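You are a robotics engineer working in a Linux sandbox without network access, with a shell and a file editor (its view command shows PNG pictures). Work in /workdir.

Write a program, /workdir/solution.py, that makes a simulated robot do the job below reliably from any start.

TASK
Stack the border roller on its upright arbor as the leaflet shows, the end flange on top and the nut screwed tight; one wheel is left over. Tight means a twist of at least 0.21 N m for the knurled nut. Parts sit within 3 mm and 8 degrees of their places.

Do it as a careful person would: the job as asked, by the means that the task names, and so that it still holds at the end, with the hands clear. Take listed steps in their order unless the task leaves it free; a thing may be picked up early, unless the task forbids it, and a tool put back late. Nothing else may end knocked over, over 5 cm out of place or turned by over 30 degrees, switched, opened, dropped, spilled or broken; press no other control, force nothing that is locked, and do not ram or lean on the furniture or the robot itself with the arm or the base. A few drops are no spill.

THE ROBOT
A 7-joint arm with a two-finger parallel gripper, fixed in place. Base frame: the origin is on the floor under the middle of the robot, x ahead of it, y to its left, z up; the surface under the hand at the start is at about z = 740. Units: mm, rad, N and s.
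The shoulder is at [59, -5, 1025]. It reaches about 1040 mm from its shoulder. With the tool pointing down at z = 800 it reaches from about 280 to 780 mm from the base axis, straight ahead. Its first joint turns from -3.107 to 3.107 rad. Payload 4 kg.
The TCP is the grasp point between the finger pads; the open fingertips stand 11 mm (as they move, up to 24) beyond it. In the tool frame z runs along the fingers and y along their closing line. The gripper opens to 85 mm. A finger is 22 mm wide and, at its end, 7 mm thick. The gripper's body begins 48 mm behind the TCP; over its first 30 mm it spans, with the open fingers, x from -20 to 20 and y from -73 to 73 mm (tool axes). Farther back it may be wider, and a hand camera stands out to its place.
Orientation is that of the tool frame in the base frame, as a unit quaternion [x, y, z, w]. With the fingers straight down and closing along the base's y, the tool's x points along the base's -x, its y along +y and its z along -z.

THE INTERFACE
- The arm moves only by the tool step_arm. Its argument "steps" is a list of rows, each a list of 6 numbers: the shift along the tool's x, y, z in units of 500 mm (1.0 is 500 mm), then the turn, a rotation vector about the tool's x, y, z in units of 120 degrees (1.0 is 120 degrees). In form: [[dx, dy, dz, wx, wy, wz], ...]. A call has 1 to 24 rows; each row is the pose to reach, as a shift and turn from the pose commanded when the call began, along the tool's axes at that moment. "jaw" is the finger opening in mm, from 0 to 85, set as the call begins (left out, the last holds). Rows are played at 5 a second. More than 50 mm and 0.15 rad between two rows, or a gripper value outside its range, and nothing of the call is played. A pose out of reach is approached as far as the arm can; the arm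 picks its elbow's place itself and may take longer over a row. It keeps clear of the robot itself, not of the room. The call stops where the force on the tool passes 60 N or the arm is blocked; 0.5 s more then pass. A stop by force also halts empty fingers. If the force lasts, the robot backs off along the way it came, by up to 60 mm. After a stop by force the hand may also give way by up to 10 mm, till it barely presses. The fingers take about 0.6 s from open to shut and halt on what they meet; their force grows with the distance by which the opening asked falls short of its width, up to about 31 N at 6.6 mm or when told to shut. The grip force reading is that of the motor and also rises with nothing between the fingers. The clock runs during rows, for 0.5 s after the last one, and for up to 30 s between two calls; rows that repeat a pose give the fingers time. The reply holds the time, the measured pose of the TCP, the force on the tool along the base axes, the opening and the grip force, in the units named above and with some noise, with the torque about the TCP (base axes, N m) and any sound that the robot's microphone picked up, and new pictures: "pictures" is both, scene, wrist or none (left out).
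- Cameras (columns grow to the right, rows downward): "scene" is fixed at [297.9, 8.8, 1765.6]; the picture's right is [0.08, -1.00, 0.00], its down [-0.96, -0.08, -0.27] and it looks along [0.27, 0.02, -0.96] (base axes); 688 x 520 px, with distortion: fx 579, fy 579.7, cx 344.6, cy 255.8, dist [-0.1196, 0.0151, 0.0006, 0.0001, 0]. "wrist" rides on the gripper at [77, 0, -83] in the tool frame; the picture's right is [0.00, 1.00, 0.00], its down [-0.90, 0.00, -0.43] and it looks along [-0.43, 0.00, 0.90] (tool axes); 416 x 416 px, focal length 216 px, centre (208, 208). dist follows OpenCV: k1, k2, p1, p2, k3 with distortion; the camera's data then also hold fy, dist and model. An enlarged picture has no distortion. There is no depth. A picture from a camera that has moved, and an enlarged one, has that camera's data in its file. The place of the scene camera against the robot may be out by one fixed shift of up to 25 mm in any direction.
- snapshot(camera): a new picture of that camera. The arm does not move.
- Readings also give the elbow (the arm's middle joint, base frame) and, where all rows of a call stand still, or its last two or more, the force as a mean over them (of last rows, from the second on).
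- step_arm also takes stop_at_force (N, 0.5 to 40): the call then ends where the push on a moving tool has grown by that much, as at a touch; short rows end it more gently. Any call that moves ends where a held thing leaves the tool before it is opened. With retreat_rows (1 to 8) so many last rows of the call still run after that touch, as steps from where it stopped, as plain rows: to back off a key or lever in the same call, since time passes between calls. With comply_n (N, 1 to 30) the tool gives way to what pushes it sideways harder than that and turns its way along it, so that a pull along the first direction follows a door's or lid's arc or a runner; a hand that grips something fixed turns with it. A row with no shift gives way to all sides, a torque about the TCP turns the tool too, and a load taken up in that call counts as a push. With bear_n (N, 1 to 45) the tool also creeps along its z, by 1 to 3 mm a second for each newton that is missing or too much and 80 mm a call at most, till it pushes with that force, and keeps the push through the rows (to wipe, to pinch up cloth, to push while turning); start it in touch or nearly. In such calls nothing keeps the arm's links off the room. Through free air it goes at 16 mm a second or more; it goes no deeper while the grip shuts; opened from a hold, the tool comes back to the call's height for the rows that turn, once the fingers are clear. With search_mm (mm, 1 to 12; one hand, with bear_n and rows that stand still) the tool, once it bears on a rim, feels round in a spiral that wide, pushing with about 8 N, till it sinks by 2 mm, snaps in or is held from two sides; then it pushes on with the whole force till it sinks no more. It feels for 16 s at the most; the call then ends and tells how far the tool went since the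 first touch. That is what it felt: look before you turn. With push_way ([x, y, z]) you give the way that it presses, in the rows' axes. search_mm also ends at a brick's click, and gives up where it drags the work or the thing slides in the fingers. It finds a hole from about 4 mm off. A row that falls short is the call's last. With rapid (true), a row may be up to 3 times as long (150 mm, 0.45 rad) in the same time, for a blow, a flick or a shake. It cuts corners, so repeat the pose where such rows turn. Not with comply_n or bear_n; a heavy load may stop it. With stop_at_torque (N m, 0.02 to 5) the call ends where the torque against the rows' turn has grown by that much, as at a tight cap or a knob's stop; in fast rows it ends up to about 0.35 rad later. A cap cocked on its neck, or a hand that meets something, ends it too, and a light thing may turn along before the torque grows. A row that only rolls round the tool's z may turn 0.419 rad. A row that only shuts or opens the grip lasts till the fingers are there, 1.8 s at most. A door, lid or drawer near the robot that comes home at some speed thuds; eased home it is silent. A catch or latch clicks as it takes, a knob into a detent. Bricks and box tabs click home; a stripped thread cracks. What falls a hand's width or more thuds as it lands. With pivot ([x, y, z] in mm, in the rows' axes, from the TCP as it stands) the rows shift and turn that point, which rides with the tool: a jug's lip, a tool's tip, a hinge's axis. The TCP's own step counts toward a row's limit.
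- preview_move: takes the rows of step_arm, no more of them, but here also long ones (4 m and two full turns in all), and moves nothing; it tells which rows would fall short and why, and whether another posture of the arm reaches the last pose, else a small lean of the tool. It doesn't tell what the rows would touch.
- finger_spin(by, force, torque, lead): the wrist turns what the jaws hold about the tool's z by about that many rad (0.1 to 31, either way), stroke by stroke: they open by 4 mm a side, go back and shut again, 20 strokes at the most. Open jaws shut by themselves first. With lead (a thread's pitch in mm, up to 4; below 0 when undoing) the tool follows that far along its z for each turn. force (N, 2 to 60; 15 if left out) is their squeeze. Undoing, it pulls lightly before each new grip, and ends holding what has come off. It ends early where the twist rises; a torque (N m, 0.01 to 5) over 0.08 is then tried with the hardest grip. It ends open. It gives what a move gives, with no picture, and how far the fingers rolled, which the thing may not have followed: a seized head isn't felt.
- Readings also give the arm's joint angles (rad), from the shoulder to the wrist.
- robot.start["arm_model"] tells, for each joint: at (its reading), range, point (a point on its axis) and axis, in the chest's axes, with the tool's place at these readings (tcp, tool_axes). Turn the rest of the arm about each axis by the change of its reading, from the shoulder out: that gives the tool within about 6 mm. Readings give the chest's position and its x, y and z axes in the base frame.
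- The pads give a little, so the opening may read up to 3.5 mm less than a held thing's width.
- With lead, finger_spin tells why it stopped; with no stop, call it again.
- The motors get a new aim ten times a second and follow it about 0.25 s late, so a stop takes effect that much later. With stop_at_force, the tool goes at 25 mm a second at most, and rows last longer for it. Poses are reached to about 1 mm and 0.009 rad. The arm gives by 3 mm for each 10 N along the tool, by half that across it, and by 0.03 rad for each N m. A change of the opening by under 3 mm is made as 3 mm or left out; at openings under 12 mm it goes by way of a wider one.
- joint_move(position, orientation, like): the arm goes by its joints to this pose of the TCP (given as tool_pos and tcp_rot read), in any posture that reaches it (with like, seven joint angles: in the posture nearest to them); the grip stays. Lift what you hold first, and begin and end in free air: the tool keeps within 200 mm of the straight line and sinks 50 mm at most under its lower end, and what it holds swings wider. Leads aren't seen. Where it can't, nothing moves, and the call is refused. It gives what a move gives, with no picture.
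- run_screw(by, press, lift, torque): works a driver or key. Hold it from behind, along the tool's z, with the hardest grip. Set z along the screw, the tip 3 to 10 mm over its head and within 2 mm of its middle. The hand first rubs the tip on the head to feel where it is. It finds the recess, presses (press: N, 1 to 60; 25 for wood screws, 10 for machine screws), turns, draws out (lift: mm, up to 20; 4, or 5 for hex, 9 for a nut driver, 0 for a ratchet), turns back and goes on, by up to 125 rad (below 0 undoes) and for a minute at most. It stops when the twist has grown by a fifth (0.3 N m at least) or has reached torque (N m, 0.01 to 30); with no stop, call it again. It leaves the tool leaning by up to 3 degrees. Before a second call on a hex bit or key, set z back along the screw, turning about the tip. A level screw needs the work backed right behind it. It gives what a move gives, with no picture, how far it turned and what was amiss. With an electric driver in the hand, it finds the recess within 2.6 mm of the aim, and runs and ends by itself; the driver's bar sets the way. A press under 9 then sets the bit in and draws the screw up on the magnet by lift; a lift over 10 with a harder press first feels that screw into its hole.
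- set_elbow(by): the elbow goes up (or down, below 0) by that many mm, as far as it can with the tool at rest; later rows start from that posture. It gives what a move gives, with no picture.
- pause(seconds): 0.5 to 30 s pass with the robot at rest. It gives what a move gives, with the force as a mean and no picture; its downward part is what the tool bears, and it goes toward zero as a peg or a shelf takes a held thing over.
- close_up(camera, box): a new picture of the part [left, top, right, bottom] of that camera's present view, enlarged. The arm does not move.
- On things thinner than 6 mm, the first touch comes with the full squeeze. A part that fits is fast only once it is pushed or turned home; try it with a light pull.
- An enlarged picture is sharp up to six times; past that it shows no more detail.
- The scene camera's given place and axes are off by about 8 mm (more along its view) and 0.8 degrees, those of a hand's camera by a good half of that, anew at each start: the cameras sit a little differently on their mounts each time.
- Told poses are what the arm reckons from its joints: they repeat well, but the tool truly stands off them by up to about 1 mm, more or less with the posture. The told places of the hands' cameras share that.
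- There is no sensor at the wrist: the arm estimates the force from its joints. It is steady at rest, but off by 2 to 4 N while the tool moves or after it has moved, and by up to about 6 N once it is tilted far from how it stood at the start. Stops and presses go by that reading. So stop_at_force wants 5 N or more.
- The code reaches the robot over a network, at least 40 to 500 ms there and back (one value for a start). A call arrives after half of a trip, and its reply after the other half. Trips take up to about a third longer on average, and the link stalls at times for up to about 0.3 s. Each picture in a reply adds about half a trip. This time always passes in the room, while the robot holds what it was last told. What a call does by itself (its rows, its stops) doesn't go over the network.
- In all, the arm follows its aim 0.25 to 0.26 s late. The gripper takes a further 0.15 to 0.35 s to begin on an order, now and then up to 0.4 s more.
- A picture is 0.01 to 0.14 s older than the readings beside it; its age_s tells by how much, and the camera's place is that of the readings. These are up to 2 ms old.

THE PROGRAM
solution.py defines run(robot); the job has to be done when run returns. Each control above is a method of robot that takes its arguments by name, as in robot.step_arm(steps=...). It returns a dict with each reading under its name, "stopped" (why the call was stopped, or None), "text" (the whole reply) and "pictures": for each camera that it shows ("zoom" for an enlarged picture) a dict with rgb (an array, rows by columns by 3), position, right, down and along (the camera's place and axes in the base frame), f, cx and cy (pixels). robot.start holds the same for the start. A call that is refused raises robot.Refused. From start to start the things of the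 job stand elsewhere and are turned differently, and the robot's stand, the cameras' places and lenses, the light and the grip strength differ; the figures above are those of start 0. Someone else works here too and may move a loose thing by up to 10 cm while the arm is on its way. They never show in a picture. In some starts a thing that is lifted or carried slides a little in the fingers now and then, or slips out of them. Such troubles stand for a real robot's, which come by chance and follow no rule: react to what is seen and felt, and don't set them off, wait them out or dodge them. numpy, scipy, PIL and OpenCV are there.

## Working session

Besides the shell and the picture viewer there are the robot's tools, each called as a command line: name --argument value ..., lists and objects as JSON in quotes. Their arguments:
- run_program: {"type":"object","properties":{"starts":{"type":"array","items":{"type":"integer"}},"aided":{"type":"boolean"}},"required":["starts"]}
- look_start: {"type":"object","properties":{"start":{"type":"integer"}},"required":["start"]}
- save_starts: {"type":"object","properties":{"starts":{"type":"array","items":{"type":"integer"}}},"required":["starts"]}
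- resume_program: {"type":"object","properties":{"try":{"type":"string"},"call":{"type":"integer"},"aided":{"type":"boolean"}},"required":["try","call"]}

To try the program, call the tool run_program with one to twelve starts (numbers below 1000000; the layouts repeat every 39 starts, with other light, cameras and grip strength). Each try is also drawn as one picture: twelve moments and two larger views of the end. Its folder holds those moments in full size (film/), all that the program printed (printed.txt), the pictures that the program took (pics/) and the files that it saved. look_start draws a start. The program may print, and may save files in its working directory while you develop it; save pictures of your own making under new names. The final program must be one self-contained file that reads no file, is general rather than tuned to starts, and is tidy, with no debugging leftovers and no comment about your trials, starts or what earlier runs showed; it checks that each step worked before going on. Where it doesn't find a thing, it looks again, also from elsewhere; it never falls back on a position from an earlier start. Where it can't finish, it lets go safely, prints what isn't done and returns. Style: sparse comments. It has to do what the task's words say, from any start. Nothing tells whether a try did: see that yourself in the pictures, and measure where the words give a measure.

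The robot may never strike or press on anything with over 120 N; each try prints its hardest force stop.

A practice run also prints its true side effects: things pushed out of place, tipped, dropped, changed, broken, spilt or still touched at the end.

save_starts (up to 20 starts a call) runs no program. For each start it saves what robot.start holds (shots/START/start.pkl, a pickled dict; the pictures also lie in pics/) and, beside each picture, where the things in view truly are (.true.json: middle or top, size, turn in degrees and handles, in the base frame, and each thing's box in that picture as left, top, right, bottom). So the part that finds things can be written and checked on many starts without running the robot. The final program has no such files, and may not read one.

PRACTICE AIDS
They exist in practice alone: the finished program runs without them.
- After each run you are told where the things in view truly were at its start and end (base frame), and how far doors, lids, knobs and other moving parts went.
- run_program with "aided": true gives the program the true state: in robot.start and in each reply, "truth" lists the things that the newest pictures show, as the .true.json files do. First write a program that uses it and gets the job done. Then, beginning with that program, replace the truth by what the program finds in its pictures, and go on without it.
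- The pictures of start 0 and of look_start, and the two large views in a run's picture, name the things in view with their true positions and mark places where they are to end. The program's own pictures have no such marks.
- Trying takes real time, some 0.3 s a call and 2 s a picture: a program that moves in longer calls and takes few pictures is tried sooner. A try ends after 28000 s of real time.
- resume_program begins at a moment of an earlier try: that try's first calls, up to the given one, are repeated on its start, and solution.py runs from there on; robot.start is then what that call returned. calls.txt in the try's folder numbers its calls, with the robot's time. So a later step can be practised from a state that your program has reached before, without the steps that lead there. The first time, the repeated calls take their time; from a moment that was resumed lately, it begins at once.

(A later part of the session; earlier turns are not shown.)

View /workdir/dev/m0.jpg

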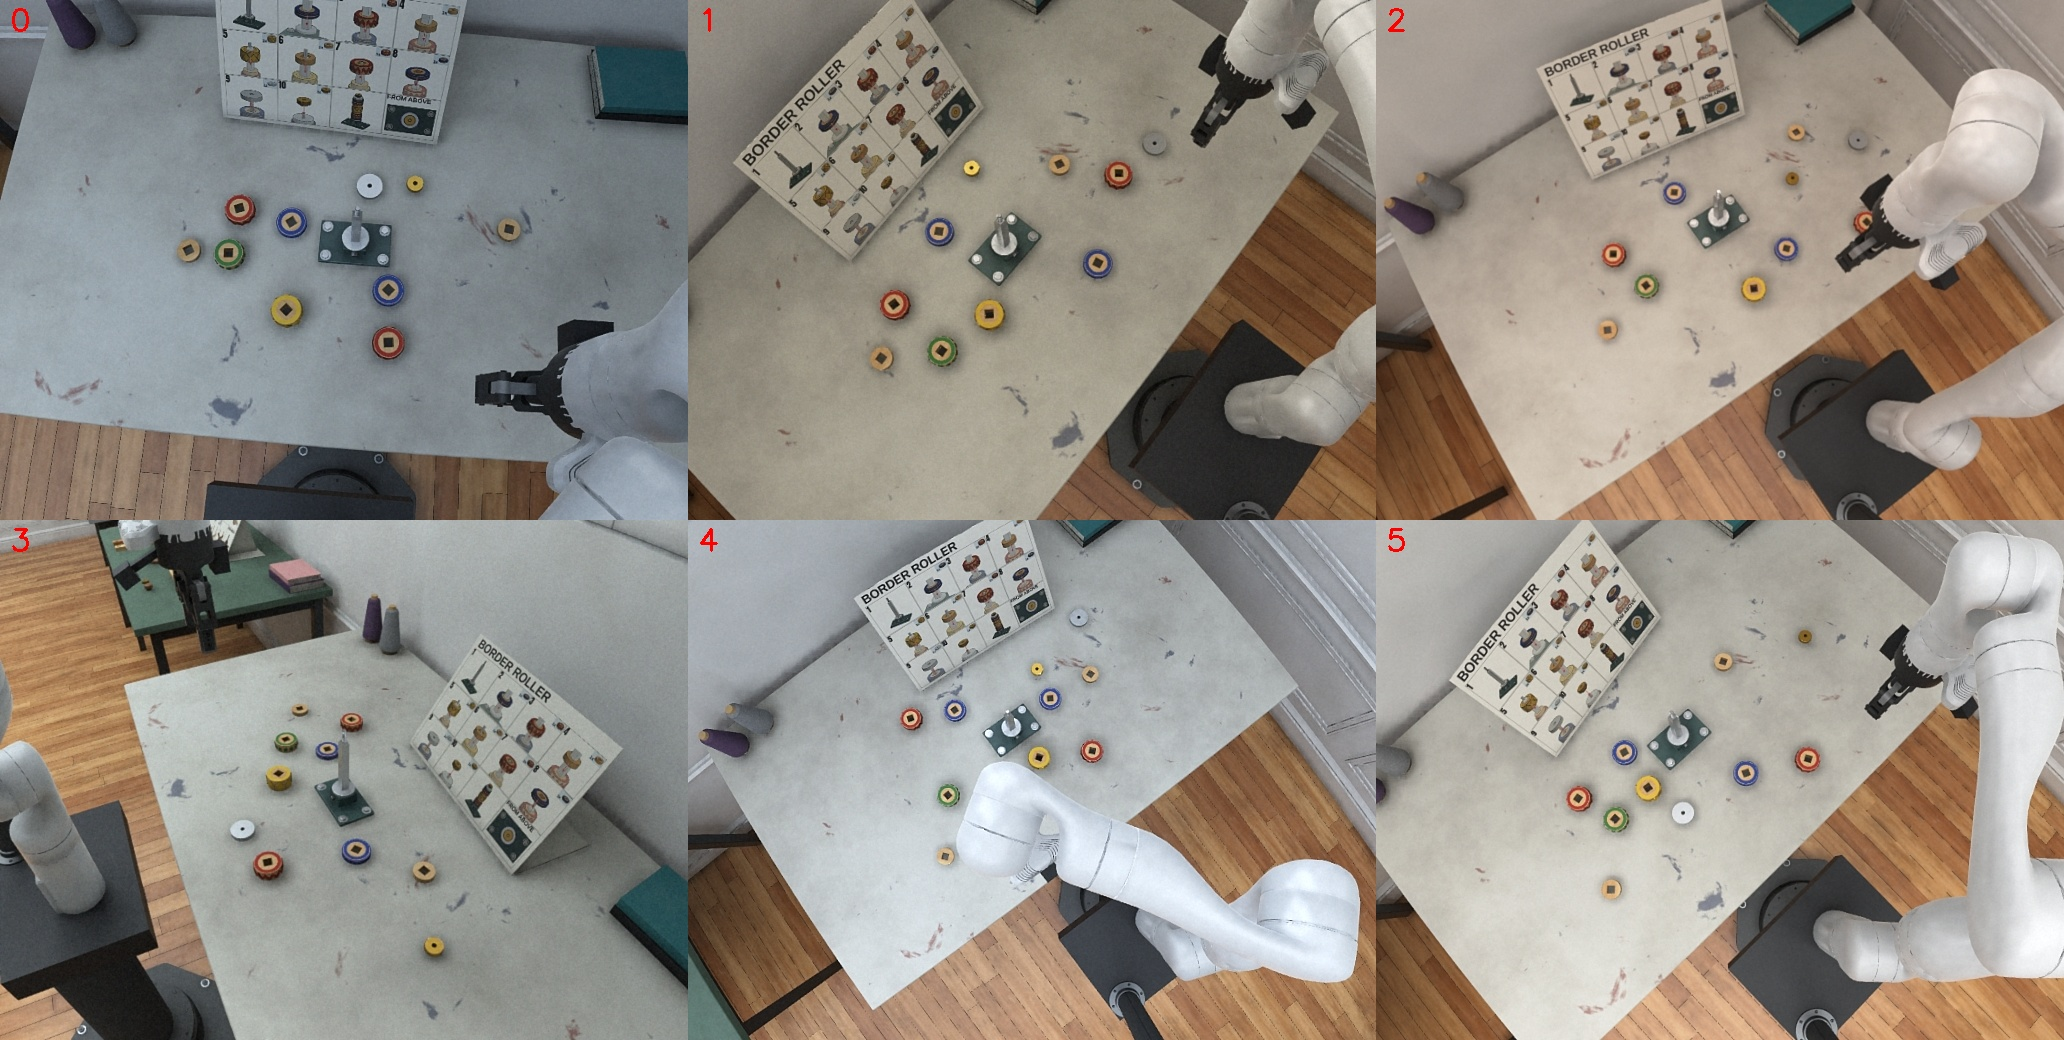

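View /workdir/dev/m6.jpg

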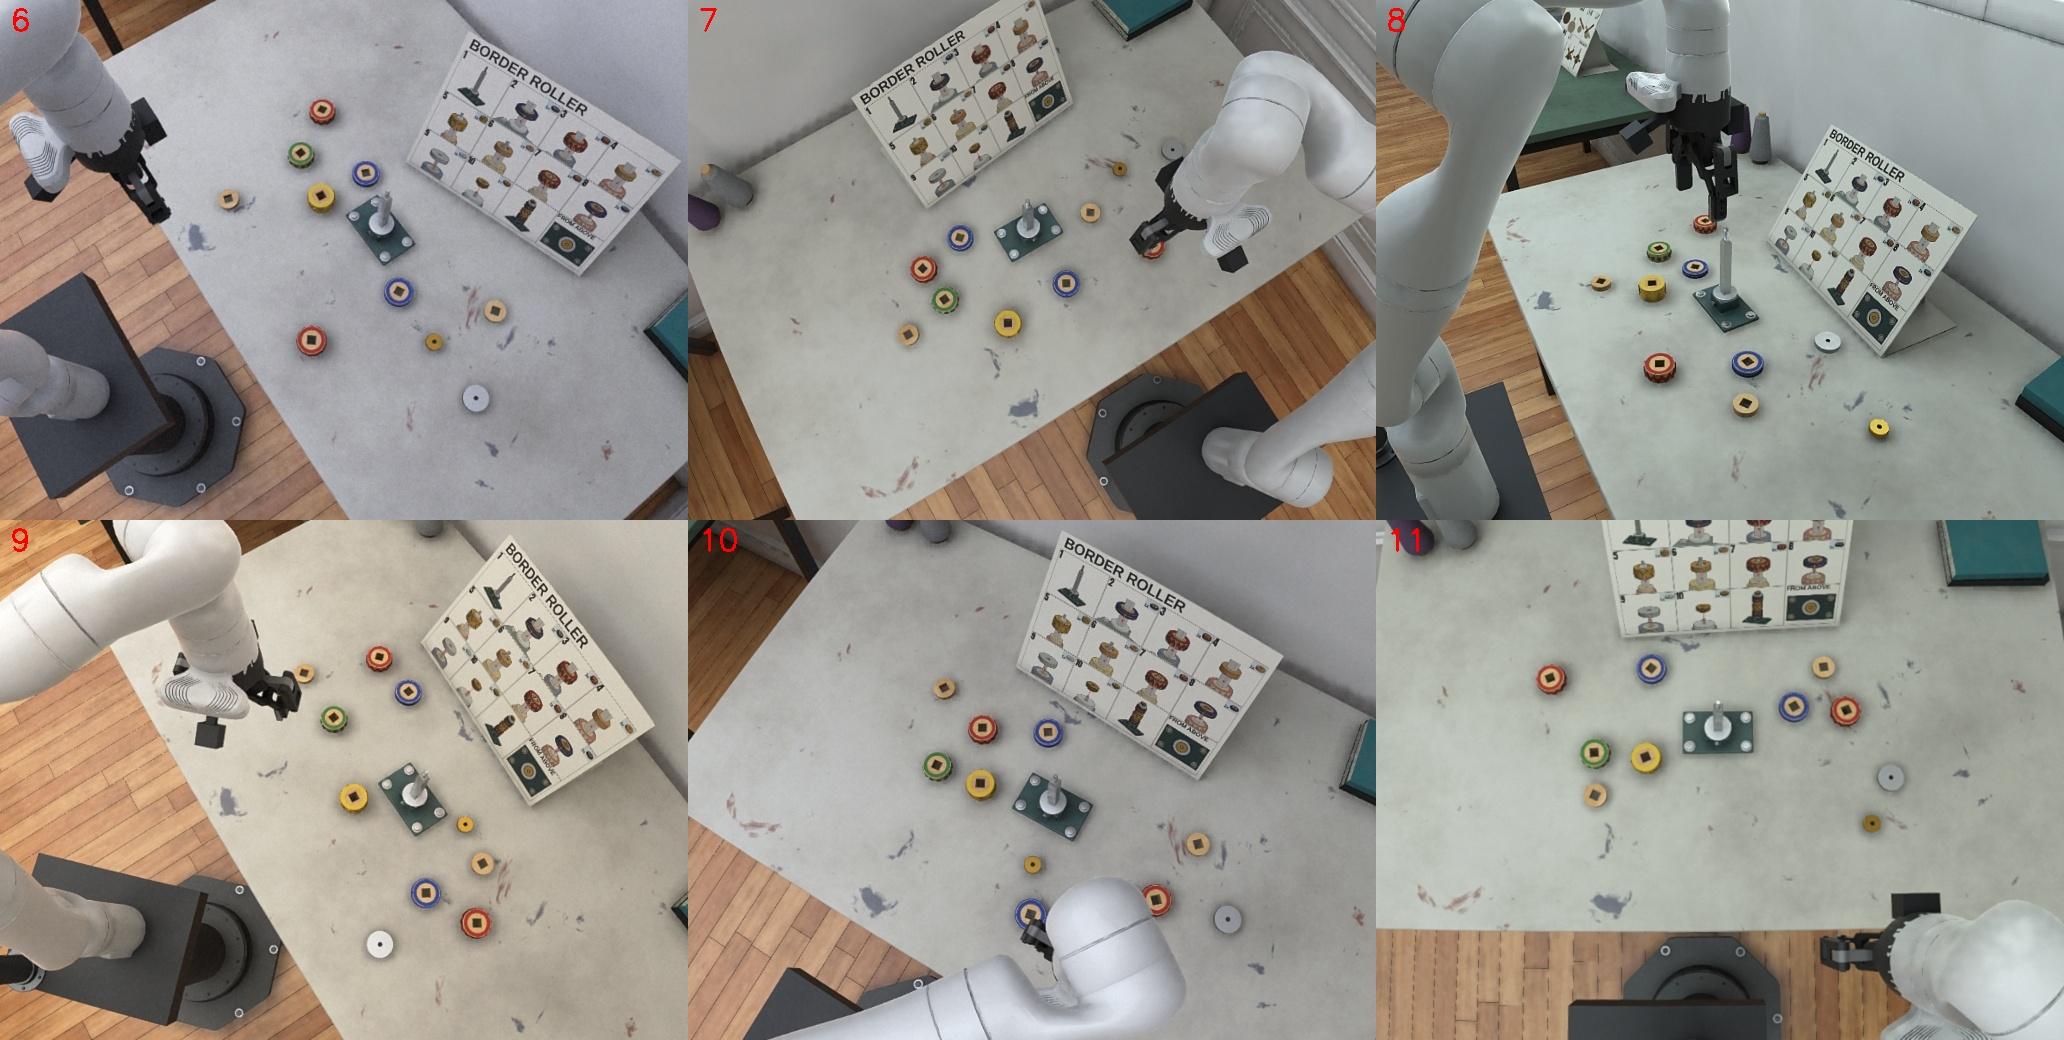

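View /workdir/dev/m24.jpg

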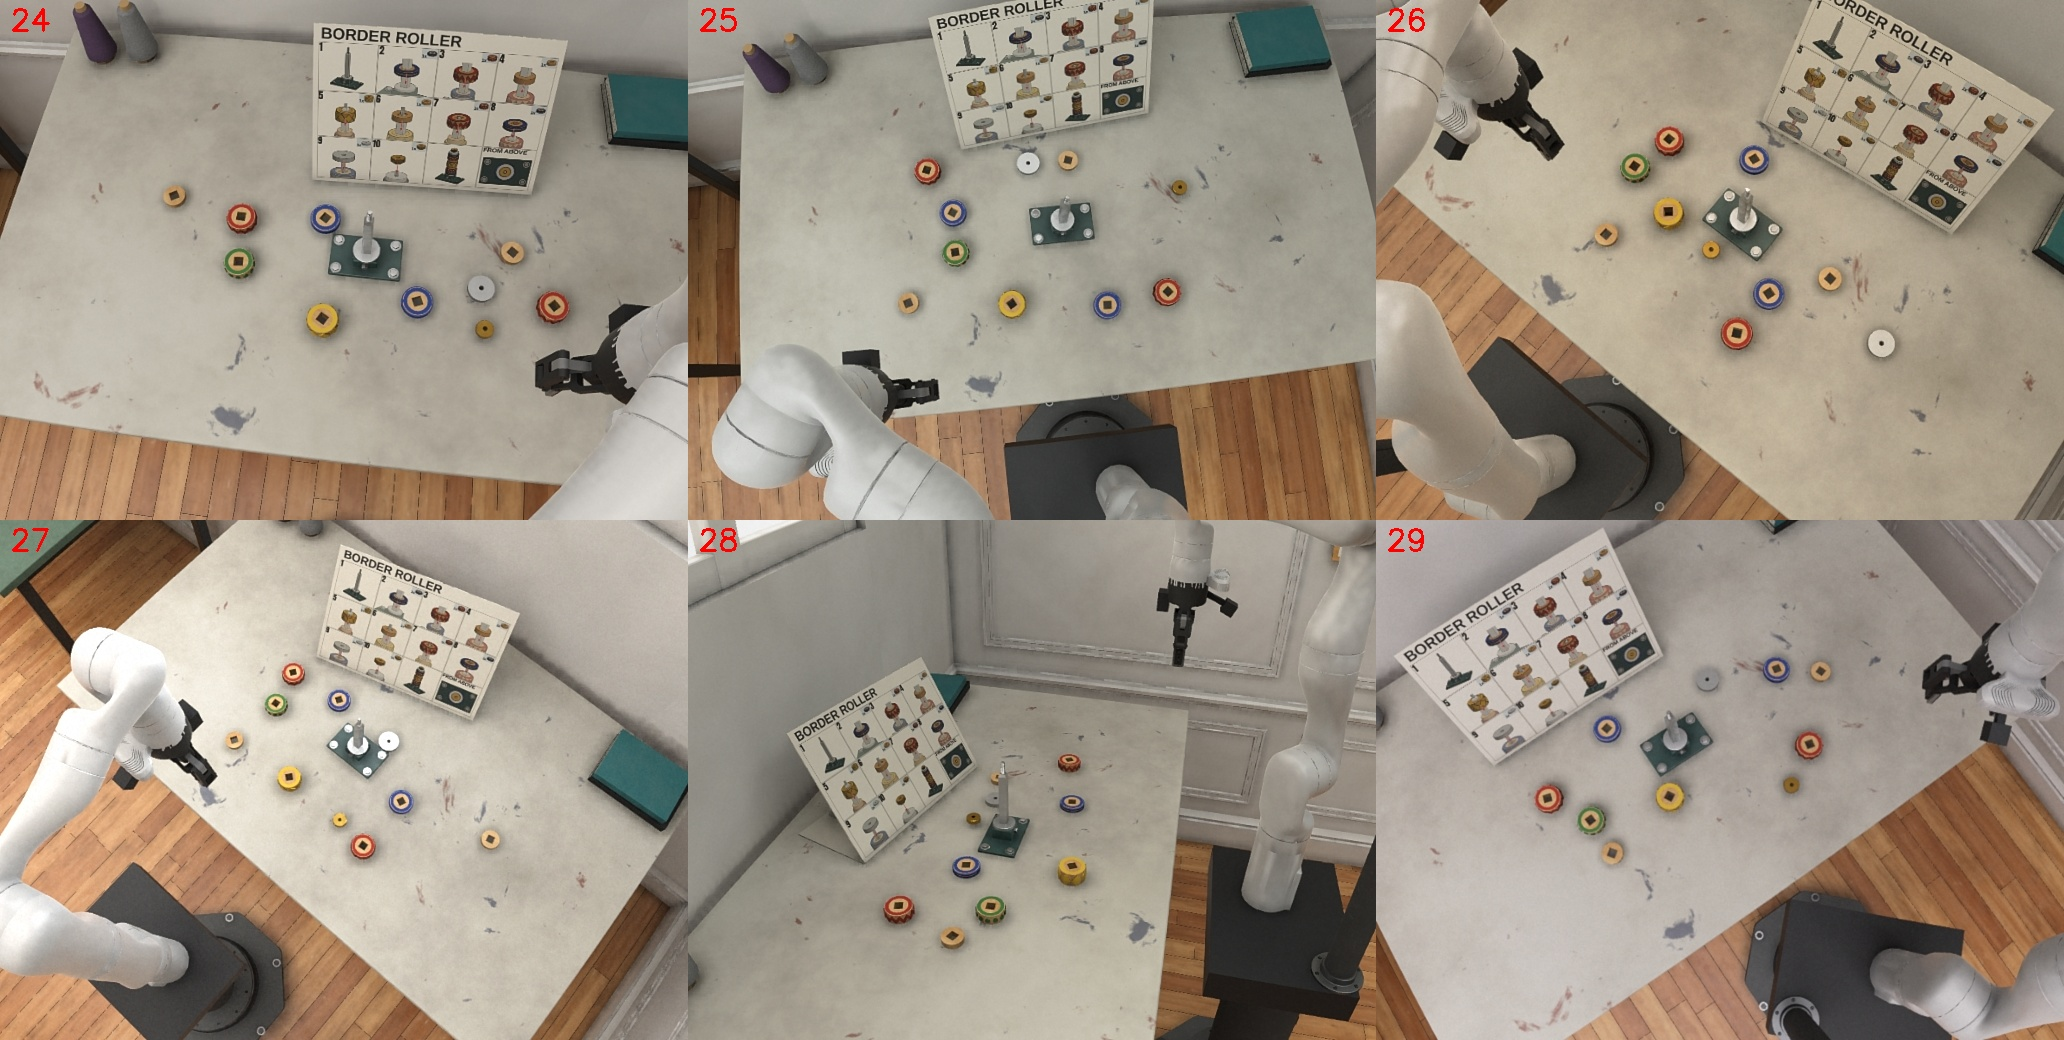

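```bash
cd /workdir; cat > dev/lay.py <<'E'
import pickle, numpy as np, cv2, json
allp=[]
for s in range(40):
    t=json.load(open(f'shots/{s}/pics/000_scene.true.json'))['things']
    P=np.array([x['centre'][:2] for x in t]); R=np.array([x['size'][0]/2 for x in t])
    D=np.linalg.norm(P[:,None]-P[None],axis=2)-R[:,None]-R[None]+np.eye(len(P))*1e4
    r=np.linalg.norm(P,axis=1)
    print(s,P.min(0),P.max(0),'mingap %.0f'%D.min(),'r %.0f %.0f'%(r.min(),r.max()), set(x['foot_top_z'][0] for x in t), set(x['tilt'] for x in t), [x for x in t if 'dot' in x['name']][:1] and [x['size'] for x in t if 'dot' in x['name']])
E
python3 dev/lay.py
```

```text
0 [ 423. -281.] [723. 301.] mingap 38 r 429 730 {740.0} {0} []
1 [ 443. -315.] [759. 357.] mingap 52 r 445 760 {740.0} {0} []
2 [ 448. -364.] [768. 401.] mingap 71 r 473 776 {740.0} {0} []
3 [ 380. -373.] [736. 340.] mingap 57 r 380 770 {740.0} {0} []
4 [ 485. -322.] [826. 319.] mingap 40 r 502 853 {740.0} {0} [[56.0, 56.0, 22.0]]
5 [ 364. -441.] [666. 283.] mingap 40 r 428 728 {740.0} {0} []
6 [ 463. -417.] [781. 236.] mingap 52 r 489 841 {740.0} {0} []
7 [ 486. -281.] [713. 425.] mingap 45 r 498 768 {740.0} {0} []
8 [ 409. -184.] [713. 475.] mingap 44 r 427 850 {740.0} {0} []
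9 [ 139. -651.] [ 710. -224.] mingap 41 r 503 802 {740.0} {0} [[56.0, 56.0, 22.0]]
10 [ 458. -422.] [773. 251.] mingap 44 r 471 796 {740.0} {0} []
11 [ 477. -367.] [774. 263.] mingap 41 r 560 814 {740.0} {0} []
12 [ 514. -354.] [778. 343.] mingap 46 r 524 778 {740.0} {0} []
13 [ 427. -304.] [740. 263.] mingap 80 r 439 743 {740.0} {0} []
14 [ 406. -299.] [748. 469.] mingap 42 r 448 781 {740.0} {0} [[56.0, 56.0, 22.0]]
15 [ 447. -136.] [787. 474.] mingap 44 r 454 875 {740.0} {0} []
16 [ 530. -328.] [775. 309.] mingap 51 r 533 842 {740.0} {0} []
17 [ 393. -257.] [750. 308.] mingap 40 r 470 755 {740.0} {0} []
18 [ 467. -364.] [711. 322.] mingap 41 r 471 726 {740.0} {0} []
19 [ 486. -407.] [746. 346.] mingap 42 r 486 785 {740.0} {0} []
20 [  31. -714.] [ 644. -325.] mingap 39 r 433 776 {740.0} {0} [[56.0, 56.0, 22.0]]
21 [ 433. -373.] [751. 377.] mingap 44 r 480 751 {740.0} {0} []
22 [ 421. -322.] [747. 227.] mingap 55 r 480 809 {740.0} {0} [[56.0, 56.0, 22.0]]
23 [ 544. -257.] [790. 299.] mingap 42 r 544 831 {740.0} {0} []
24 [ 570. -288.] [782. 423.] mingap 36 r 581 889 {740.0} {0} []
25 [ 420. -210.] [744. 381.] mingap 40 r 421 810 {740.0} {0} []
26 [ 428. -329.] [714. 225.] mingap 28 r 448 717 {740.0} {0} [[56.0, 56.0, 22.0]]
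27 [ 528. -370.] [769. 249.] mingap 37 r 545 818 {740.0} {0} []
28 [ 436. -355.] [724. 252.] mingap 41 r 438 756 {740.0} {0} []
29 [183. 229.] [637. 720.] mingap 44 r 458 771 {740.0} {0} []
30 [ 386. -187.] [729. 365.] mingap 58 r 392 750 {740.0} {0} []
31 [ 432. -116.] [707. 528.] mingap 60 r 438 773 {740.0} {0} []
32 [ 513. -354.] [790. 385.] mingap 64 r 514 800 {740.0} {0} []
33 [ 398. -480.] [731.  71.] mingap 40 r 490 749 {740.0} {0} []
34 [246.  75.] [692. 640.] mingap 56 r 474 775 {740.0} {0} []
35 [ 465. -283.] [772. 274.] mingap 33 r 481 819 {740.0} {0} []
36 [ 512. -344.] [740. 300.] mingap 51 r 551 780 {740.0} {0} []
37 [ 469. -302.] [729. 274.] mingap 26 r 469 758 {740.0} {0} []
38 [ 423. -264.] [703. 365.] mingap 40 r 454 731 {740.0} {0} []
39 [ 423. -281.] [723. 301.] mingap 38 r 429 730 {740.0} {0} []
```

```bash
cd /workdir; cat > solution.py <<'E'
import numpy as np, pickle
from scipy.spatial.transform import Rotation as Rot

def pose(r):
    return np.array(r['tool_pos'],float), Rot.from_quat(r['tcp_rot'])
def down(yaw, tilt=0):
    return Rot.from_euler('z',yaw)*Rot.from_euler('y',np.pi-tilt)
class A:
    def __init__(s,robot):
        s.robot=robot; s.r=robot.start; s.log=[]
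    def go(s,p,R,**kw):
        for _ in range(5):
            p0,R0=pose(s.r)
            d=R0.inv().apply(np.array(p)-p0); w=(R0.inv()*R).as_rotvec()
            n=int(max(1,np.ceil(np.linalg.norm(d)/40),np.ceil(np.linalg.norm(w)/0.13)))
            rows=[list(np.r_[d/500,w/np.radians(120)]*(i+1)/n) for i in range(min(n,24))]
            s.r=s.robot.step_arm(steps=rows,**kw)
            if n<=24: break
        print(p,'->',s.r['text'])
    def snap(s,cam='wrist'):
        r=s.robot.snapshot(camera=cam); s.log.append(r); print(r['text']); return r
    def zoom(s,box,cam='wrist'):
        r=s.robot.close_up(camera=cam,box=box); s.log.append(r); print(r['text']); print({k:(v if k!='rgb' else v.shape) for k,v in r['pictures']['zoom'].items()}); return r
def run(robot):
    a=A(robot)
    print(robot.start.get('truth'))
    a.zoom([305,15,575,200],'scene')
    a.zoom([430,130,540,200],'scene')
    a.zoom([320,200,410,290],'scene')
    a.go([620,50,1080],down(0,0.3))
    a.snap()
    a.go([690,50,1010],down(0,0.0))
    a.snap()
    a.zoom([108,108,308,308])
    print(a.r.keys())
    pickle.dump(a.log,open('log.pkl','wb'))
E
```

```text
(no output)
```

run_program --starts '[24]' --aided true

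```text
start 24: the program ran to its end; ended at 7 s after 8 calls; force stops 0; side effects: none; picture: runs/004_start24/film.png
truly, at the start (base frame, mm): stripe wheel middle [624.0, -48.0, 746.0], turned 22.0 degrees; zigzag wheel middle [748.0, 286.0, 751.0], turned 178.0 degrees; spacer wheel middle [737.0, -215.0, 746.0], turned -37.0 degrees; diamond wheel middle [570.0, 113.0, 755.0], turned 60.0 degrees; spacer wheel middle [782.0, 423.0, 746.0], turned 30.0 degrees; zigzag wheel middle [639.0, -288.0, 751.0], turned -139.0 degrees; stripe wheel middle [767.0, 132.0, 746.0], turned -122.0 degrees; end flange middle [662.0, -160.0, 745.0], turned -169.0 degrees; knurled nut middle [587.0, -169.0, 747.0], turned 139.0 degrees
truly, at the end (base frame, mm): stripe wheel middle [624.0, -48.0, 746.0], turned 22.0 degrees; zigzag wheel middle [748.0, 286.0, 751.0], turned 178.0 degrees; spacer wheel middle [737.0, -215.0, 746.0], turned -37.0 degrees; diamond wheel middle [570.0, 113.0, 755.0], turned 60.0 degrees; spacer wheel middle [782.0, 423.0, 746.0], turned 30.0 degrees; zigzag wheel middle [639.0, -288.0, 751.0], turned -139.0 degrees; stripe wheel middle [767.0, 132.0, 746.0], turned -122.0 degrees; end flange middle [662.0, -160.0, 745.0], turned -169.0 degrees; knurled nut middle [587.0, -169.0, 747.0], turned 139.0 degrees; leaflet middle [951.0, -38.0, 873.0], turned -88.0 degrees; dot wheel middle [660.0, 275.0, 751.0], turned -85.0 degrees
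': [740.0, 750.0]}, {'name': 'knurled nut', 'centre': [587.0, -169.0, 747.0], 'size': [32.0, 32.0, 15.0], 'yaw': 139.0, 'tilt': 0, 'foot_top_z': [740.0, 755.0]}]
2.47 times; it has an f, cx and cy of its own
{'position': array([ 258.8,   49.5, 1823.8]), 'right': array([ 0.1057, -0.9944,  0.    ]), 'down': array([-0.9236, -0.0982, -0.3705]), 'along': array([ 0.3684,  0.0392, -0.9288]), 'f': 1556.0, 'cx': 99.4, 'cy': 633.9, 'age_s': 0.112, 'rgb': (516, 688, 3)}
6.09 times; it has an f, cx and cy of its own
{'position': array([ 258.8,   49.5, 1823.8]), 'right': array([ 0.1057, -0.9944,  0.    ]), 'down': array([-0.9236, -0.0982, -0.3705]), 'along': array([ 0.3684,  0.0392, -0.9288]), 'f': 3842.0, 'cx': -521.4, 'cy': 817.1, 'age_s': 0.132, 'rgb': (516, 688, 3)}
5.73 times; it has an f, cx and cy of its own
{'position': array([ 258.8,   49.5, 1823.8]), 'right': array([ 0.1057, -0.9944,  0.    ]), 'down': array([-0.9236, -0.0982, -0.3705]), 'along': array([ 0.3684,  0.0392, -0.9288]), 'f': 3615.1, 'cx': 226.5, 'cy': 320.1, 'age_s': 0.139, 'rgb': (516, 688, 3)}
[620, 50, 1080] -> time: 3.9
tool_pos: [620.1, 49.7, 1079.9]
tcp_rot: [0.001, 0.989, -0.001, 0.149]
contact_force: [0.3, -1.4, -2.6]
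torque: [0.19, -0.3, 0.0]
width: 85.0
finger_force: 0.0
joint angles: [0.44, 0.41, 0.529, 1.318, -0.225, 1.171, -3.065]
elbow: [217.2, 66.9, 1409.1]
joints allow a turn about the tool's z of: [0.0, -6.283]
chest position: [-0.1, 0.1, 1024.9]
chest axes: [[1.0, 0.0, 0.0], [0.0, 1.0, 0.0], [0.0, 0.0, 1.0]]
taken
[690, 50, 1010] -> time: 6.2
tool_pos: [690.1, 51.2, 1010.8]
tcp_rot: [0.0, 1.0, -0.001, 0.002]
contact_force: [-1.0, -0.4, -1.4]
torque: [0.13, -0.32, 0.04]
width: 85.0
finger_force: 0.0
joint angles: [0.244, 0.873, 0.546, 0.67, -0.408, 1.663, -3.056]
elbow: [376.0, 72.1, 1293.2]
joints allow a turn about the tool's z of: [0.0, -6.283]
chest position: [-0.1, 0.1, 1024.9]
chest axes: [[1.0, 0.0, 0.0], [0.0, 1.0, 0.0], [0.0, 0.0, 1.0]]
taken
2.08 times; it has an f, cx and cy of its own
{'position': array([ 613.4,   50.2, 1093.6]), 'right': array([ 0.0019,  1.    , -0.0017]), 'down': array([ 0.9016, -0.001 ,  0.4327]), 'along': array([ 0.4327, -0.0023, -0.9016]), 'f': 449.4, 'cx': 208.0, 'cy': 208.0, 'age_s': 0.109, 'rgb': (416, 416, 3)}
dict_keys(['stopped', 'text', 'time', 'tool_pos', 'tcp_rot', 'contact_force', 'torque', 'width', 'finger_force', 'joint angles', 'elbow', "joints allow a turn about the tool's z of", 'chest position', 'chest axes', 'truth', 'pictures'])
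```

```bash
cd /workdir; ls -R runs/004_start24; cat runs/004_start24/calls.txt; cd runs/004_start24/pics; python3 -c "
import cv2,glob,numpy as np
fs=sorted(glob.glob('*.png'));print(fs)
"
```

```text
runs/004_start24:
calls.txt
film
film.png
log.pkl
pics
printed.txt
solution.py

runs/004_start24/film:
00_0s.png
01_0s.png
02_0s.png
03_6s.png
04_6s.png
05_6s.png
06_6s.png
07_6s.png
08_6s.png
09_7s.png
10_7s.png
11_7s.png

runs/004_start24/pics:
000_scene.json
000_scene.png
000_wrist.json
000_wrist.png
001_zoom.json
001_zoom.png
002_zoom.json
002_zoom.png
003_zoom.json
003_zoom.png
005_wrist.json
005_wrist.png
008_wrist.json
008_wrist.png
009_zoom.json
009_zoom.png
1 0.1 s close_up
2 0.3 s close_up
3 0.6 s close_up
4 3.9 s step_arm
5 4.0 s snapshot
6 6.2 s step_arm
7 6.3 s snapshot
8 6.5 s close_up
['000_scene.png', '000_wrist.png', '001_zoom.png', '002_zoom.png', '003_zoom.png', '005_wrist.png', '008_wrist.png', '009_zoom.png']
```

View /workdir/runs/004_start24/film.png

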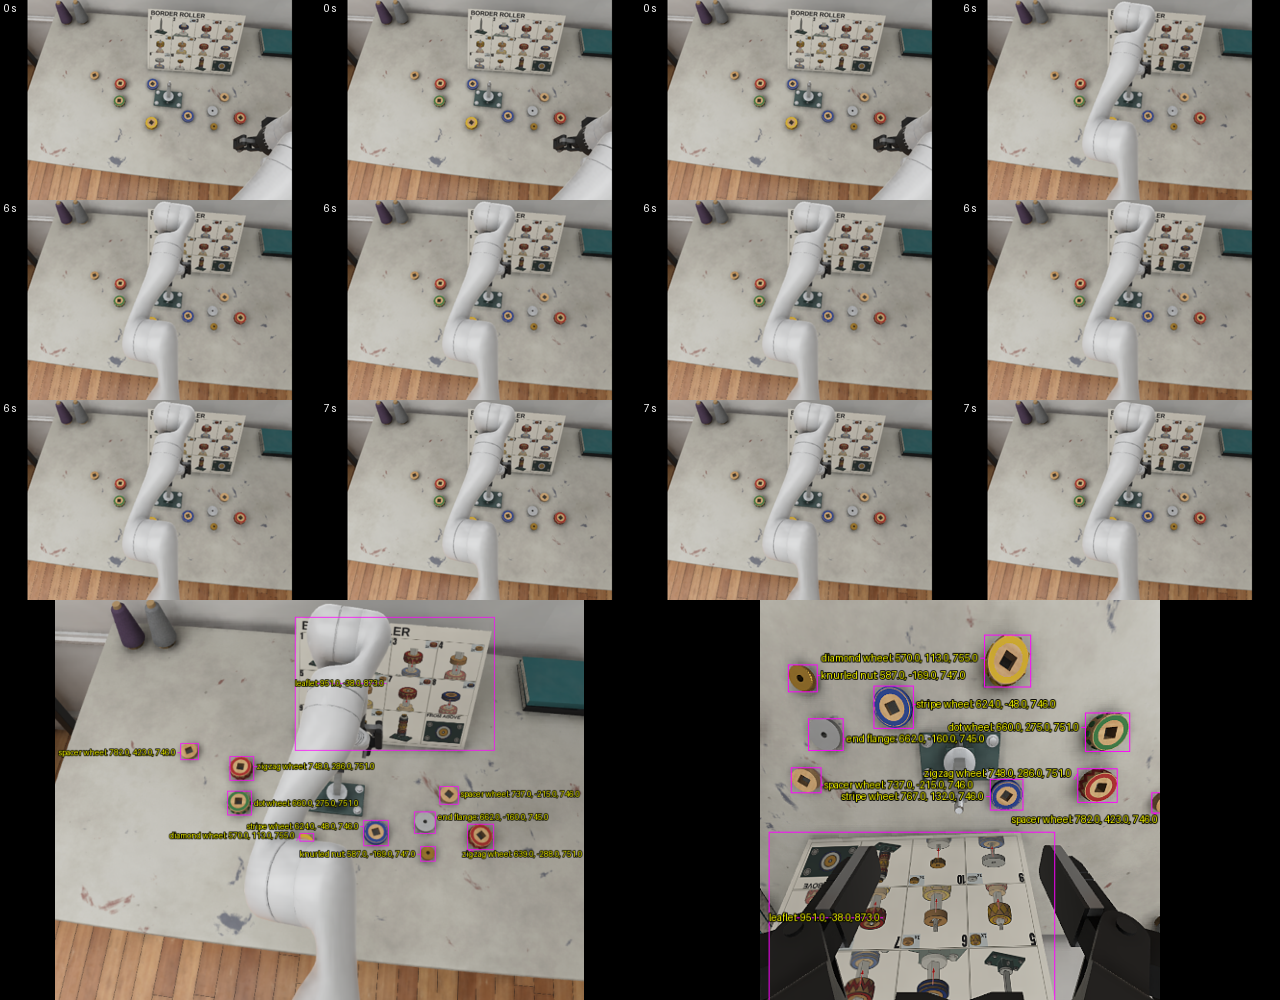

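```bash
cd /workdir; python3 -c "
import cv2,numpy as np
p='runs/004_start24/pics/'
a=[cv2.imread(p+f) for f in ['001_zoom.png','002_zoom.png','003_zoom.png','009_zoom.png']]
a[3]=cv2.resize(a[3],(688,516))
cv2.imwrite('dev/v.jpg',np.vstack([np.hstack(a[:2]),np.hstack(a[2:])]))
"
```

```text
(no output)
```

View /workdir/dev/v.jpg

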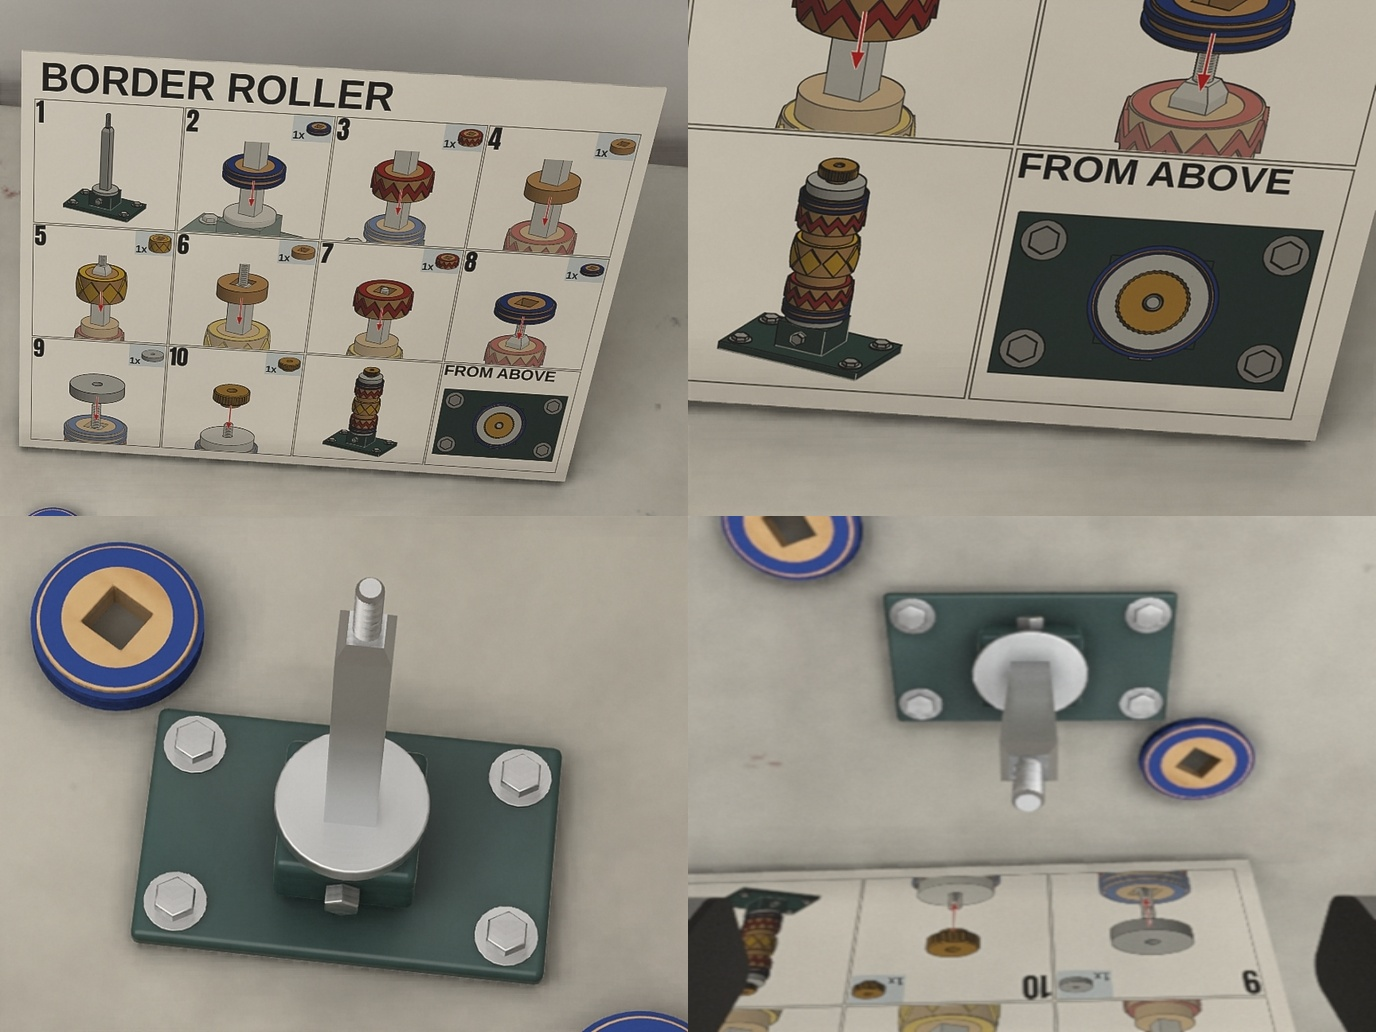

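```bash
cd /workdir; cat > dev/base.py <<'E'
import numpy as np, pickle
from scipy.spatial.transform import Rotation as Rot

def pose(r):
    return np.array(r['tool_pos'],float), Rot.from_quat(r['tcp_rot'])
def lean(az, tilt=0):
    "camera on the side az; fingers lean towards az"
    return Rot.from_euler('z',az)*Rot.from_euler('y',-tilt)*Rot.from_euler('x',np.pi)
def proj(c,P):
    d=np.asarray(P,float)-c['position']
    x,y=d@c['right']/(d@c['along']),d@c['down']/(d@c['along'])
    if c.get('dist') is not None:
        k1,k2,p1,p2,k3=c['dist']; r2=x*x+y*y; g=1+k1*r2+k2*r2*r2+k3*r2**3
        x,y=x*g+2*p1*x*y+p2*(r2+2*x*x),y*g+p1*(r2+2*y*y)+2*p2*x*y
    return np.stack([c['cx']+c['f']*x,c['cy']+c.get('fy',c['f'])*y],-1)
class A:
    def __init__(s,robot):
        s.robot=robot; s.r=robot.start; s.log=[]; s.cam=dict(robot.start['pictures'])
    def brief(s,tag=''):
        r=s.r; print(tag,'t',r['time'],'p',r['tool_pos'],'q',r['tcp_rot'],'F',r['contact_force'],'T',r['torque'],'w',r['width'],r['finger_force'],'J',r['joint angles'],'el',r['elbow'],'stop',r['stopped'],r.get('sound',''))
    def go(s,p,R,step=40,**kw):
        for _ in range(5):
            p0,R0=pose(s.r)
            d=R0.inv().apply(np.array(p)-p0); w=(R0.inv()*R).as_rotvec()
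            n=int(max(1,np.ceil(np.linalg.norm(d)/step),np.ceil(np.linalg.norm(w)/0.13)))
            rows=[list(np.r_[d/500,w/np.radians(120)]*(i+1)/n) for i in range(min(n,24))]
            s.r=s.robot.step_arm(steps=rows,**kw)
            if n<=24 or s.r['stopped']: break
        s.brief(str(np.round(p,1)))
    def snap(s,cam='wrist'):
        r=s.robot.snapshot(camera=cam); r['_tool']=(s.r['tool_pos'],s.r['tcp_rot'],s.r['width']); s.log.append(r); s.cam[cam]=r['pictures'][cam]; return r
    def zoom(s,box,cam='wrist'):
        r=s.robot.close_up(camera=cam,box=[int(b) for b in box]); r['_tool']=(s.r['tool_pos'],s.r['tcp_rot'],s.r['width']); s.log.append(r); return r
    def zoomat(s,P,rad,cam='wrist'):
        if cam=='wrist':
            p,R=pose(s.r); c=dict(position=p+R.apply([77,0,-83]),right=R.apply([0,1,0]),down=R.apply([-.9017,0,-.4323]),along=R.apply([-.4323,0,.9017]),f=216,cx=208,cy=208); W=H=416
        else: c=s.cam[cam]; W,H=688,520
        u=proj(c,P); h=rad*c['f']/((np.array(P)-c['position'])@c['along'])
        return s.zoom([max(0,u[0]-h),max(0,u[1]-h),min(W,u[0]+h),min(H,u[1]+h)],cam)
    def save(s): pickle.dump(s.log,open('log.pkl','wb'))
E
cat dev/base.py - > solution.py <<'E'
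def run(robot):
    a=A(robot)
    C=a.cam['scene']['position']
    a.zoom([290,230,350,345],'scene')
    a.go([450,0,1100],lean(np.pi*0.9))
    a.go([450,0,1100],lean(np.pi*0.5))
    a.go([450,100,1050],lean(0))
    p=np.array([480,150,1020.])
    y=-(C-p-[0,0,90]); y/=np.linalg.norm(y); z=np.array([0,0,-1.]); z-=y*(z@y); z/=np.linalg.norm(z)
    R=Rot.from_matrix(np.c_[np.cross(y,z),y,z])
    a.go(p,R,jaw=56)
    a.snap('scene'); a.zoomat(p+R.apply([0,0,-90]),140,'scene')
    R2=R*Rot.from_euler('z',np.pi/2)
    a.go(p,R2)
    a.zoomat(p+R.apply([0,0,-90]),140,'scene')
    for w in (85,56,42,32):
        a.go(p,R2,jaw=w); a.go(p,R2)
        a.zoomat(p+R.apply([0,0,-20]),75,'scene'); a.snap()
    a.save()
E
```

```text
(no output)
```

run_program --starts '[28]' --aided true

```text
start 28: the program ran to its end; ended at 31 s after 25 calls; force stops 0; side effects: none; picture: runs/005_start28/film.png
truly, at the start (base frame, mm): stripe wheel middle [482.0, -195.0, 746.0], turned -172.0 degrees; zigzag wheel middle [724.0, 218.0, 751.0], turned -72.0 degrees; spacer wheel middle [672.0, -252.0, 746.0], turned -175.0 degrees; diamond wheel middle [436.0, 38.0, 755.0], turned -60.0 degrees; spacer wheel middle [607.0, 252.0, 746.0], turned -22.0 degrees; zigzag wheel middle [521.0, -355.0, 751.0], turned -55.0 degrees; stripe wheel middle [644.0, 70.0, 746.0], turned 105.0 degrees; end flange middle [656.0, -168.0, 745.0], turned -113.0 degrees; knurled nut middle [680.0, -81.0, 747.0], turned -89.0 degrees
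truly, at the end (base frame, mm): stripe wheel middle [482.0, -195.0, 746.0], turned -172.0 degrees; zigzag wheel middle [724.0, 218.0, 751.0], turned -72.0 degrees; spacer wheel middle [672.0, -252.0, 746.0], turned -175.0 degrees; diamond wheel middle [436.0, 38.0, 755.0], turned -60.0 degrees; spacer wheel middle [607.0, 252.0, 746.0], turned -22.0 degrees; zigzag wheel middle [521.0, -355.0, 751.0], turned -55.0 degrees; stripe wheel middle [644.0, 70.0, 746.0], turned 105.0 degrees; end flange middle [656.0, -168.0, 745.0], turned -113.0 degrees; knurled nut middle [680.0, -81.0, 747.0], turned -89.0 degrees; dot wheel middle [560.0, 175.0, 751.0], turned -85.0 degrees
50] t 9.2 p [448.9, -0.7, 1098.6] q [0.469, 0.883, 0.001, 0.0] F [0.3, 1.6, 1.6] T [-0.23, -0.05, 0.02] w 85.3 0.1 J [0.82, 0.944, 2.129, 1.513, -0.887, 2.051, -3.065] el [306.0, 241.1, 1267.0] stop None 
[ 480.  150. 1020.] t 10.7 p [448.9, -0.7, 1098.6] q [0.469, 0.883, 0.001, 0.0] F [0.3, 1.6, 1.8] T [-0.23, -0.05, 0.0] w 55.9 0.1 J [0.82, 0.944, 2.129, 1.513, -0.887, 2.051, -3.065] el [306.0, 241.1, 1267.0] stop None 
[ 480.  150. 1020.] t 16.9 p [479.7, 149.6, 1019.4] q [0.763, -0.591, -0.206, -0.162] F [-2.5, 1.3, -1.0] T [-0.1, -0.22, -0.12] w 55.9 0.1 J [0.696, 0.609, 1.162, 1.592, -0.941, 1.709, -0.754] el [254.0, 149.8, 1366.0] stop None 
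[ 480.  150. 1020.] t 18.8 p [480.2, 151.0, 1020.2] q [0.759, -0.595, -0.209, -0.164] F [-1.5, 0.7, -1.0] T [0.04, -0.23, -0.07] w 85.3 0.0 J [0.693, 0.611, 1.161, 1.59, -0.948, 1.712, -0.764] el [255.0, 150.0, 1366.0] stop None 
[ 480.  150. 1020.] t 19.8 p [479.4, 149.7, 1020.8] q [0.761, -0.592, -0.209, -0.164] F [-0.6, 1.7, -1.0] T [-0.09, -0.12, 0.04] w 85.3 0.0 J [0.689, 0.609, 1.159, 1.588, -0.944, 1.716, -0.756] el [255.1, 149.0, 1366.2] stop None 
[ 480.  150. 1020.] t 22.4 p [480.5, 150.1, 1019.1] q [0.759, -0.595, -0.209, -0.164] F [-1.4, 1.4, -1.2] T [-0.04, -0.14, -0.08] w 55.9 0.1 J [0.689, 0.613, 1.159, 1.592, -0.946, 1.71, -0.761] el [256.2, 150.0, 1366.0] stop None 
[ 480.  150. 1020.] t 23.4 p [479.7, 149.7, 1020.3] q [0.762, -0.592, -0.206, -0.16] F [-1.0, 0.9, -1.2] T [0.06, -0.24, -0.1] w 55.9 0.1 J [0.696, 0.609, 1.161, 1.587, -0.937, 1.71, -0.761] el [254.2, 149.9, 1367.0] stop None 
[ 480.  150. 1020.] t 25.8 p [480.3, 150.0, 1020.2] q [0.759, -0.595, -0.209, -0.164] F [-1.2, 0.2, -0.8] T [0.06, -0.24, -0.05] w 42.1 0.1 J [0.689, 0.609, 1.157, 1.59, -0.946, 1.712, -0.763] el [255.0, 148.9, 1366.0] stop None 
[ 480.  150. 1020.] t 26.8 p [480.5, 149.9, 1020.5] q [0.761, -0.592, -0.209, -0.164] F [-1.3, 1.0, -0.3] T [-0.06, -0.28, -0.14] w 42.1 0.1 J [0.686, 0.611, 1.154, 1.585, -0.942, 1.716, -0.757] el [256.0, 148.9, 1365.9] stop None 
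[ 480.  150. 1020.] t 29.2 p [479.5, 149.7, 1019.2] q [0.76, -0.593, -0.212, -0.16] F [-0.8, 1.1, -0.2] T [-0.11, -0.14, -0.09] w 32.0 0.1 J [0.684, 0.614, 1.152, 1.583, -0.941, 1.721, -0.761] el [258.0, 148.8, 1364.9] stop None 
[ 480.  150. 1020.] t 30.2 p [480.1, 151.3, 1020.4] q [0.759, -0.595, -0.209, -0.164] F [-1.6, 0.7, 0.6] T [-0.16, -0.27, -0.19] w 32.0 0.1 J [0.693, 0.607, 1.157, 1.592, -0.946, 1.709, -0.766] el [254.0, 148.8, 1367.1] stop None
```

```bash
cd /workdir; cut -c1-250 runs/005_start28/printed.txt | head -6; ls runs/005_start28/pics/*.png
```

```text
[ 450    0 1100] t 5.4 p [449.3, -0.7, 1099.5] q [0.157, 0.988, -0.001, 0.0] F [0.5, 1.6, 0.5] T [-0.22, 0.06, 0.03] w 85.3 0.0 J [0.939, 0.351, 1.342, 1.511, -0.339, 1.548, -3.06] el [157.1, 115.0, 1418.1] stop None 
[ 450    0 1100] t 7.4 p [448.9, -0.3, 1099.5] q [0.465, 0.885, 0.0, 0.001] F [0.6, 1.5, 1.1] T [-0.17, 0.0, 0.02] w 85.3 0.0 J [0.822, 0.942, 2.131, 1.511, -0.887, 2.051, -3.058] el [305.0, 241.2, 1268.1] stop None 
[ 450  100 1050] t 9.2 p [448.9, -0.7, 1098.6] q [0.469, 0.883, 0.001, 0.0] F [0.3, 1.6, 1.6] T [-0.23, -0.05, 0.02] w 85.3 0.1 J [0.82, 0.944, 2.129, 1.513, -0.887, 2.051, -3.065] el [306.0, 241.1, 1267.0] stop None 
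[ 480.  150. 1020.] t 10.7 p [448.9, -0.7, 1098.6] q [0.469, 0.883, 0.001, 0.0] F [0.3, 1.6, 1.8] T [-0.23, -0.05, 0.0] w 55.9 0.1 J [0.82, 0.944, 2.129, 1.513, -0.887, 2.051, -3.065] el [306.0, 241.1, 1267.0] stop None 
[ 480.  150. 1020.] t 16.9 p [479.7, 149.6, 1019.4] q [0.763, -0.591, -0.206, -0.162] F [-2.5, 1.3, -1.0] T [-0.1, -0.22, -0.12] w 55.9 0.1 J [0.696, 0.609, 1.162, 1.592, -0.941, 1.709, -0.754] el [254.0, 149.8, 1366.0] stop None 
[ 480.  150. 1020.] t 18.8 p [480.2, 151.0, 1020.2] q [0.759, -0.595, -0.209, -0.164] F [-1.5, 0.7, -1.0] T [0.04, -0.23, -0.07] w 85.3 0.0 J [0.693, 0.611, 1.161, 1.59, -0.948, 1.712, -0.764] el [255.0, 150.0, 1366.0] stop None 
runs/005_start28/pics/000_scene.png
runs/005_start28/pics/000_wrist.png
runs/005_start28/pics/001_zoom.png
runs/005_start28/pics/008_scene.png
runs/005_start28/pics/009_zoom.png
runs/005_start28/pics/012_zoom.png
runs/005_start28/pics/015_zoom.png
runs/005_start28/pics/016_wrist.png
runs/005_start28/pics/020_zoom.png
runs/005_start28/pics/021_wrist.png
runs/005_start28/pics/024_zoom.png
runs/005_start28/pics/025_wrist.png
runs/005_start28/pics/029_zoom.png
runs/005_start28/pics/030_wrist.png
```

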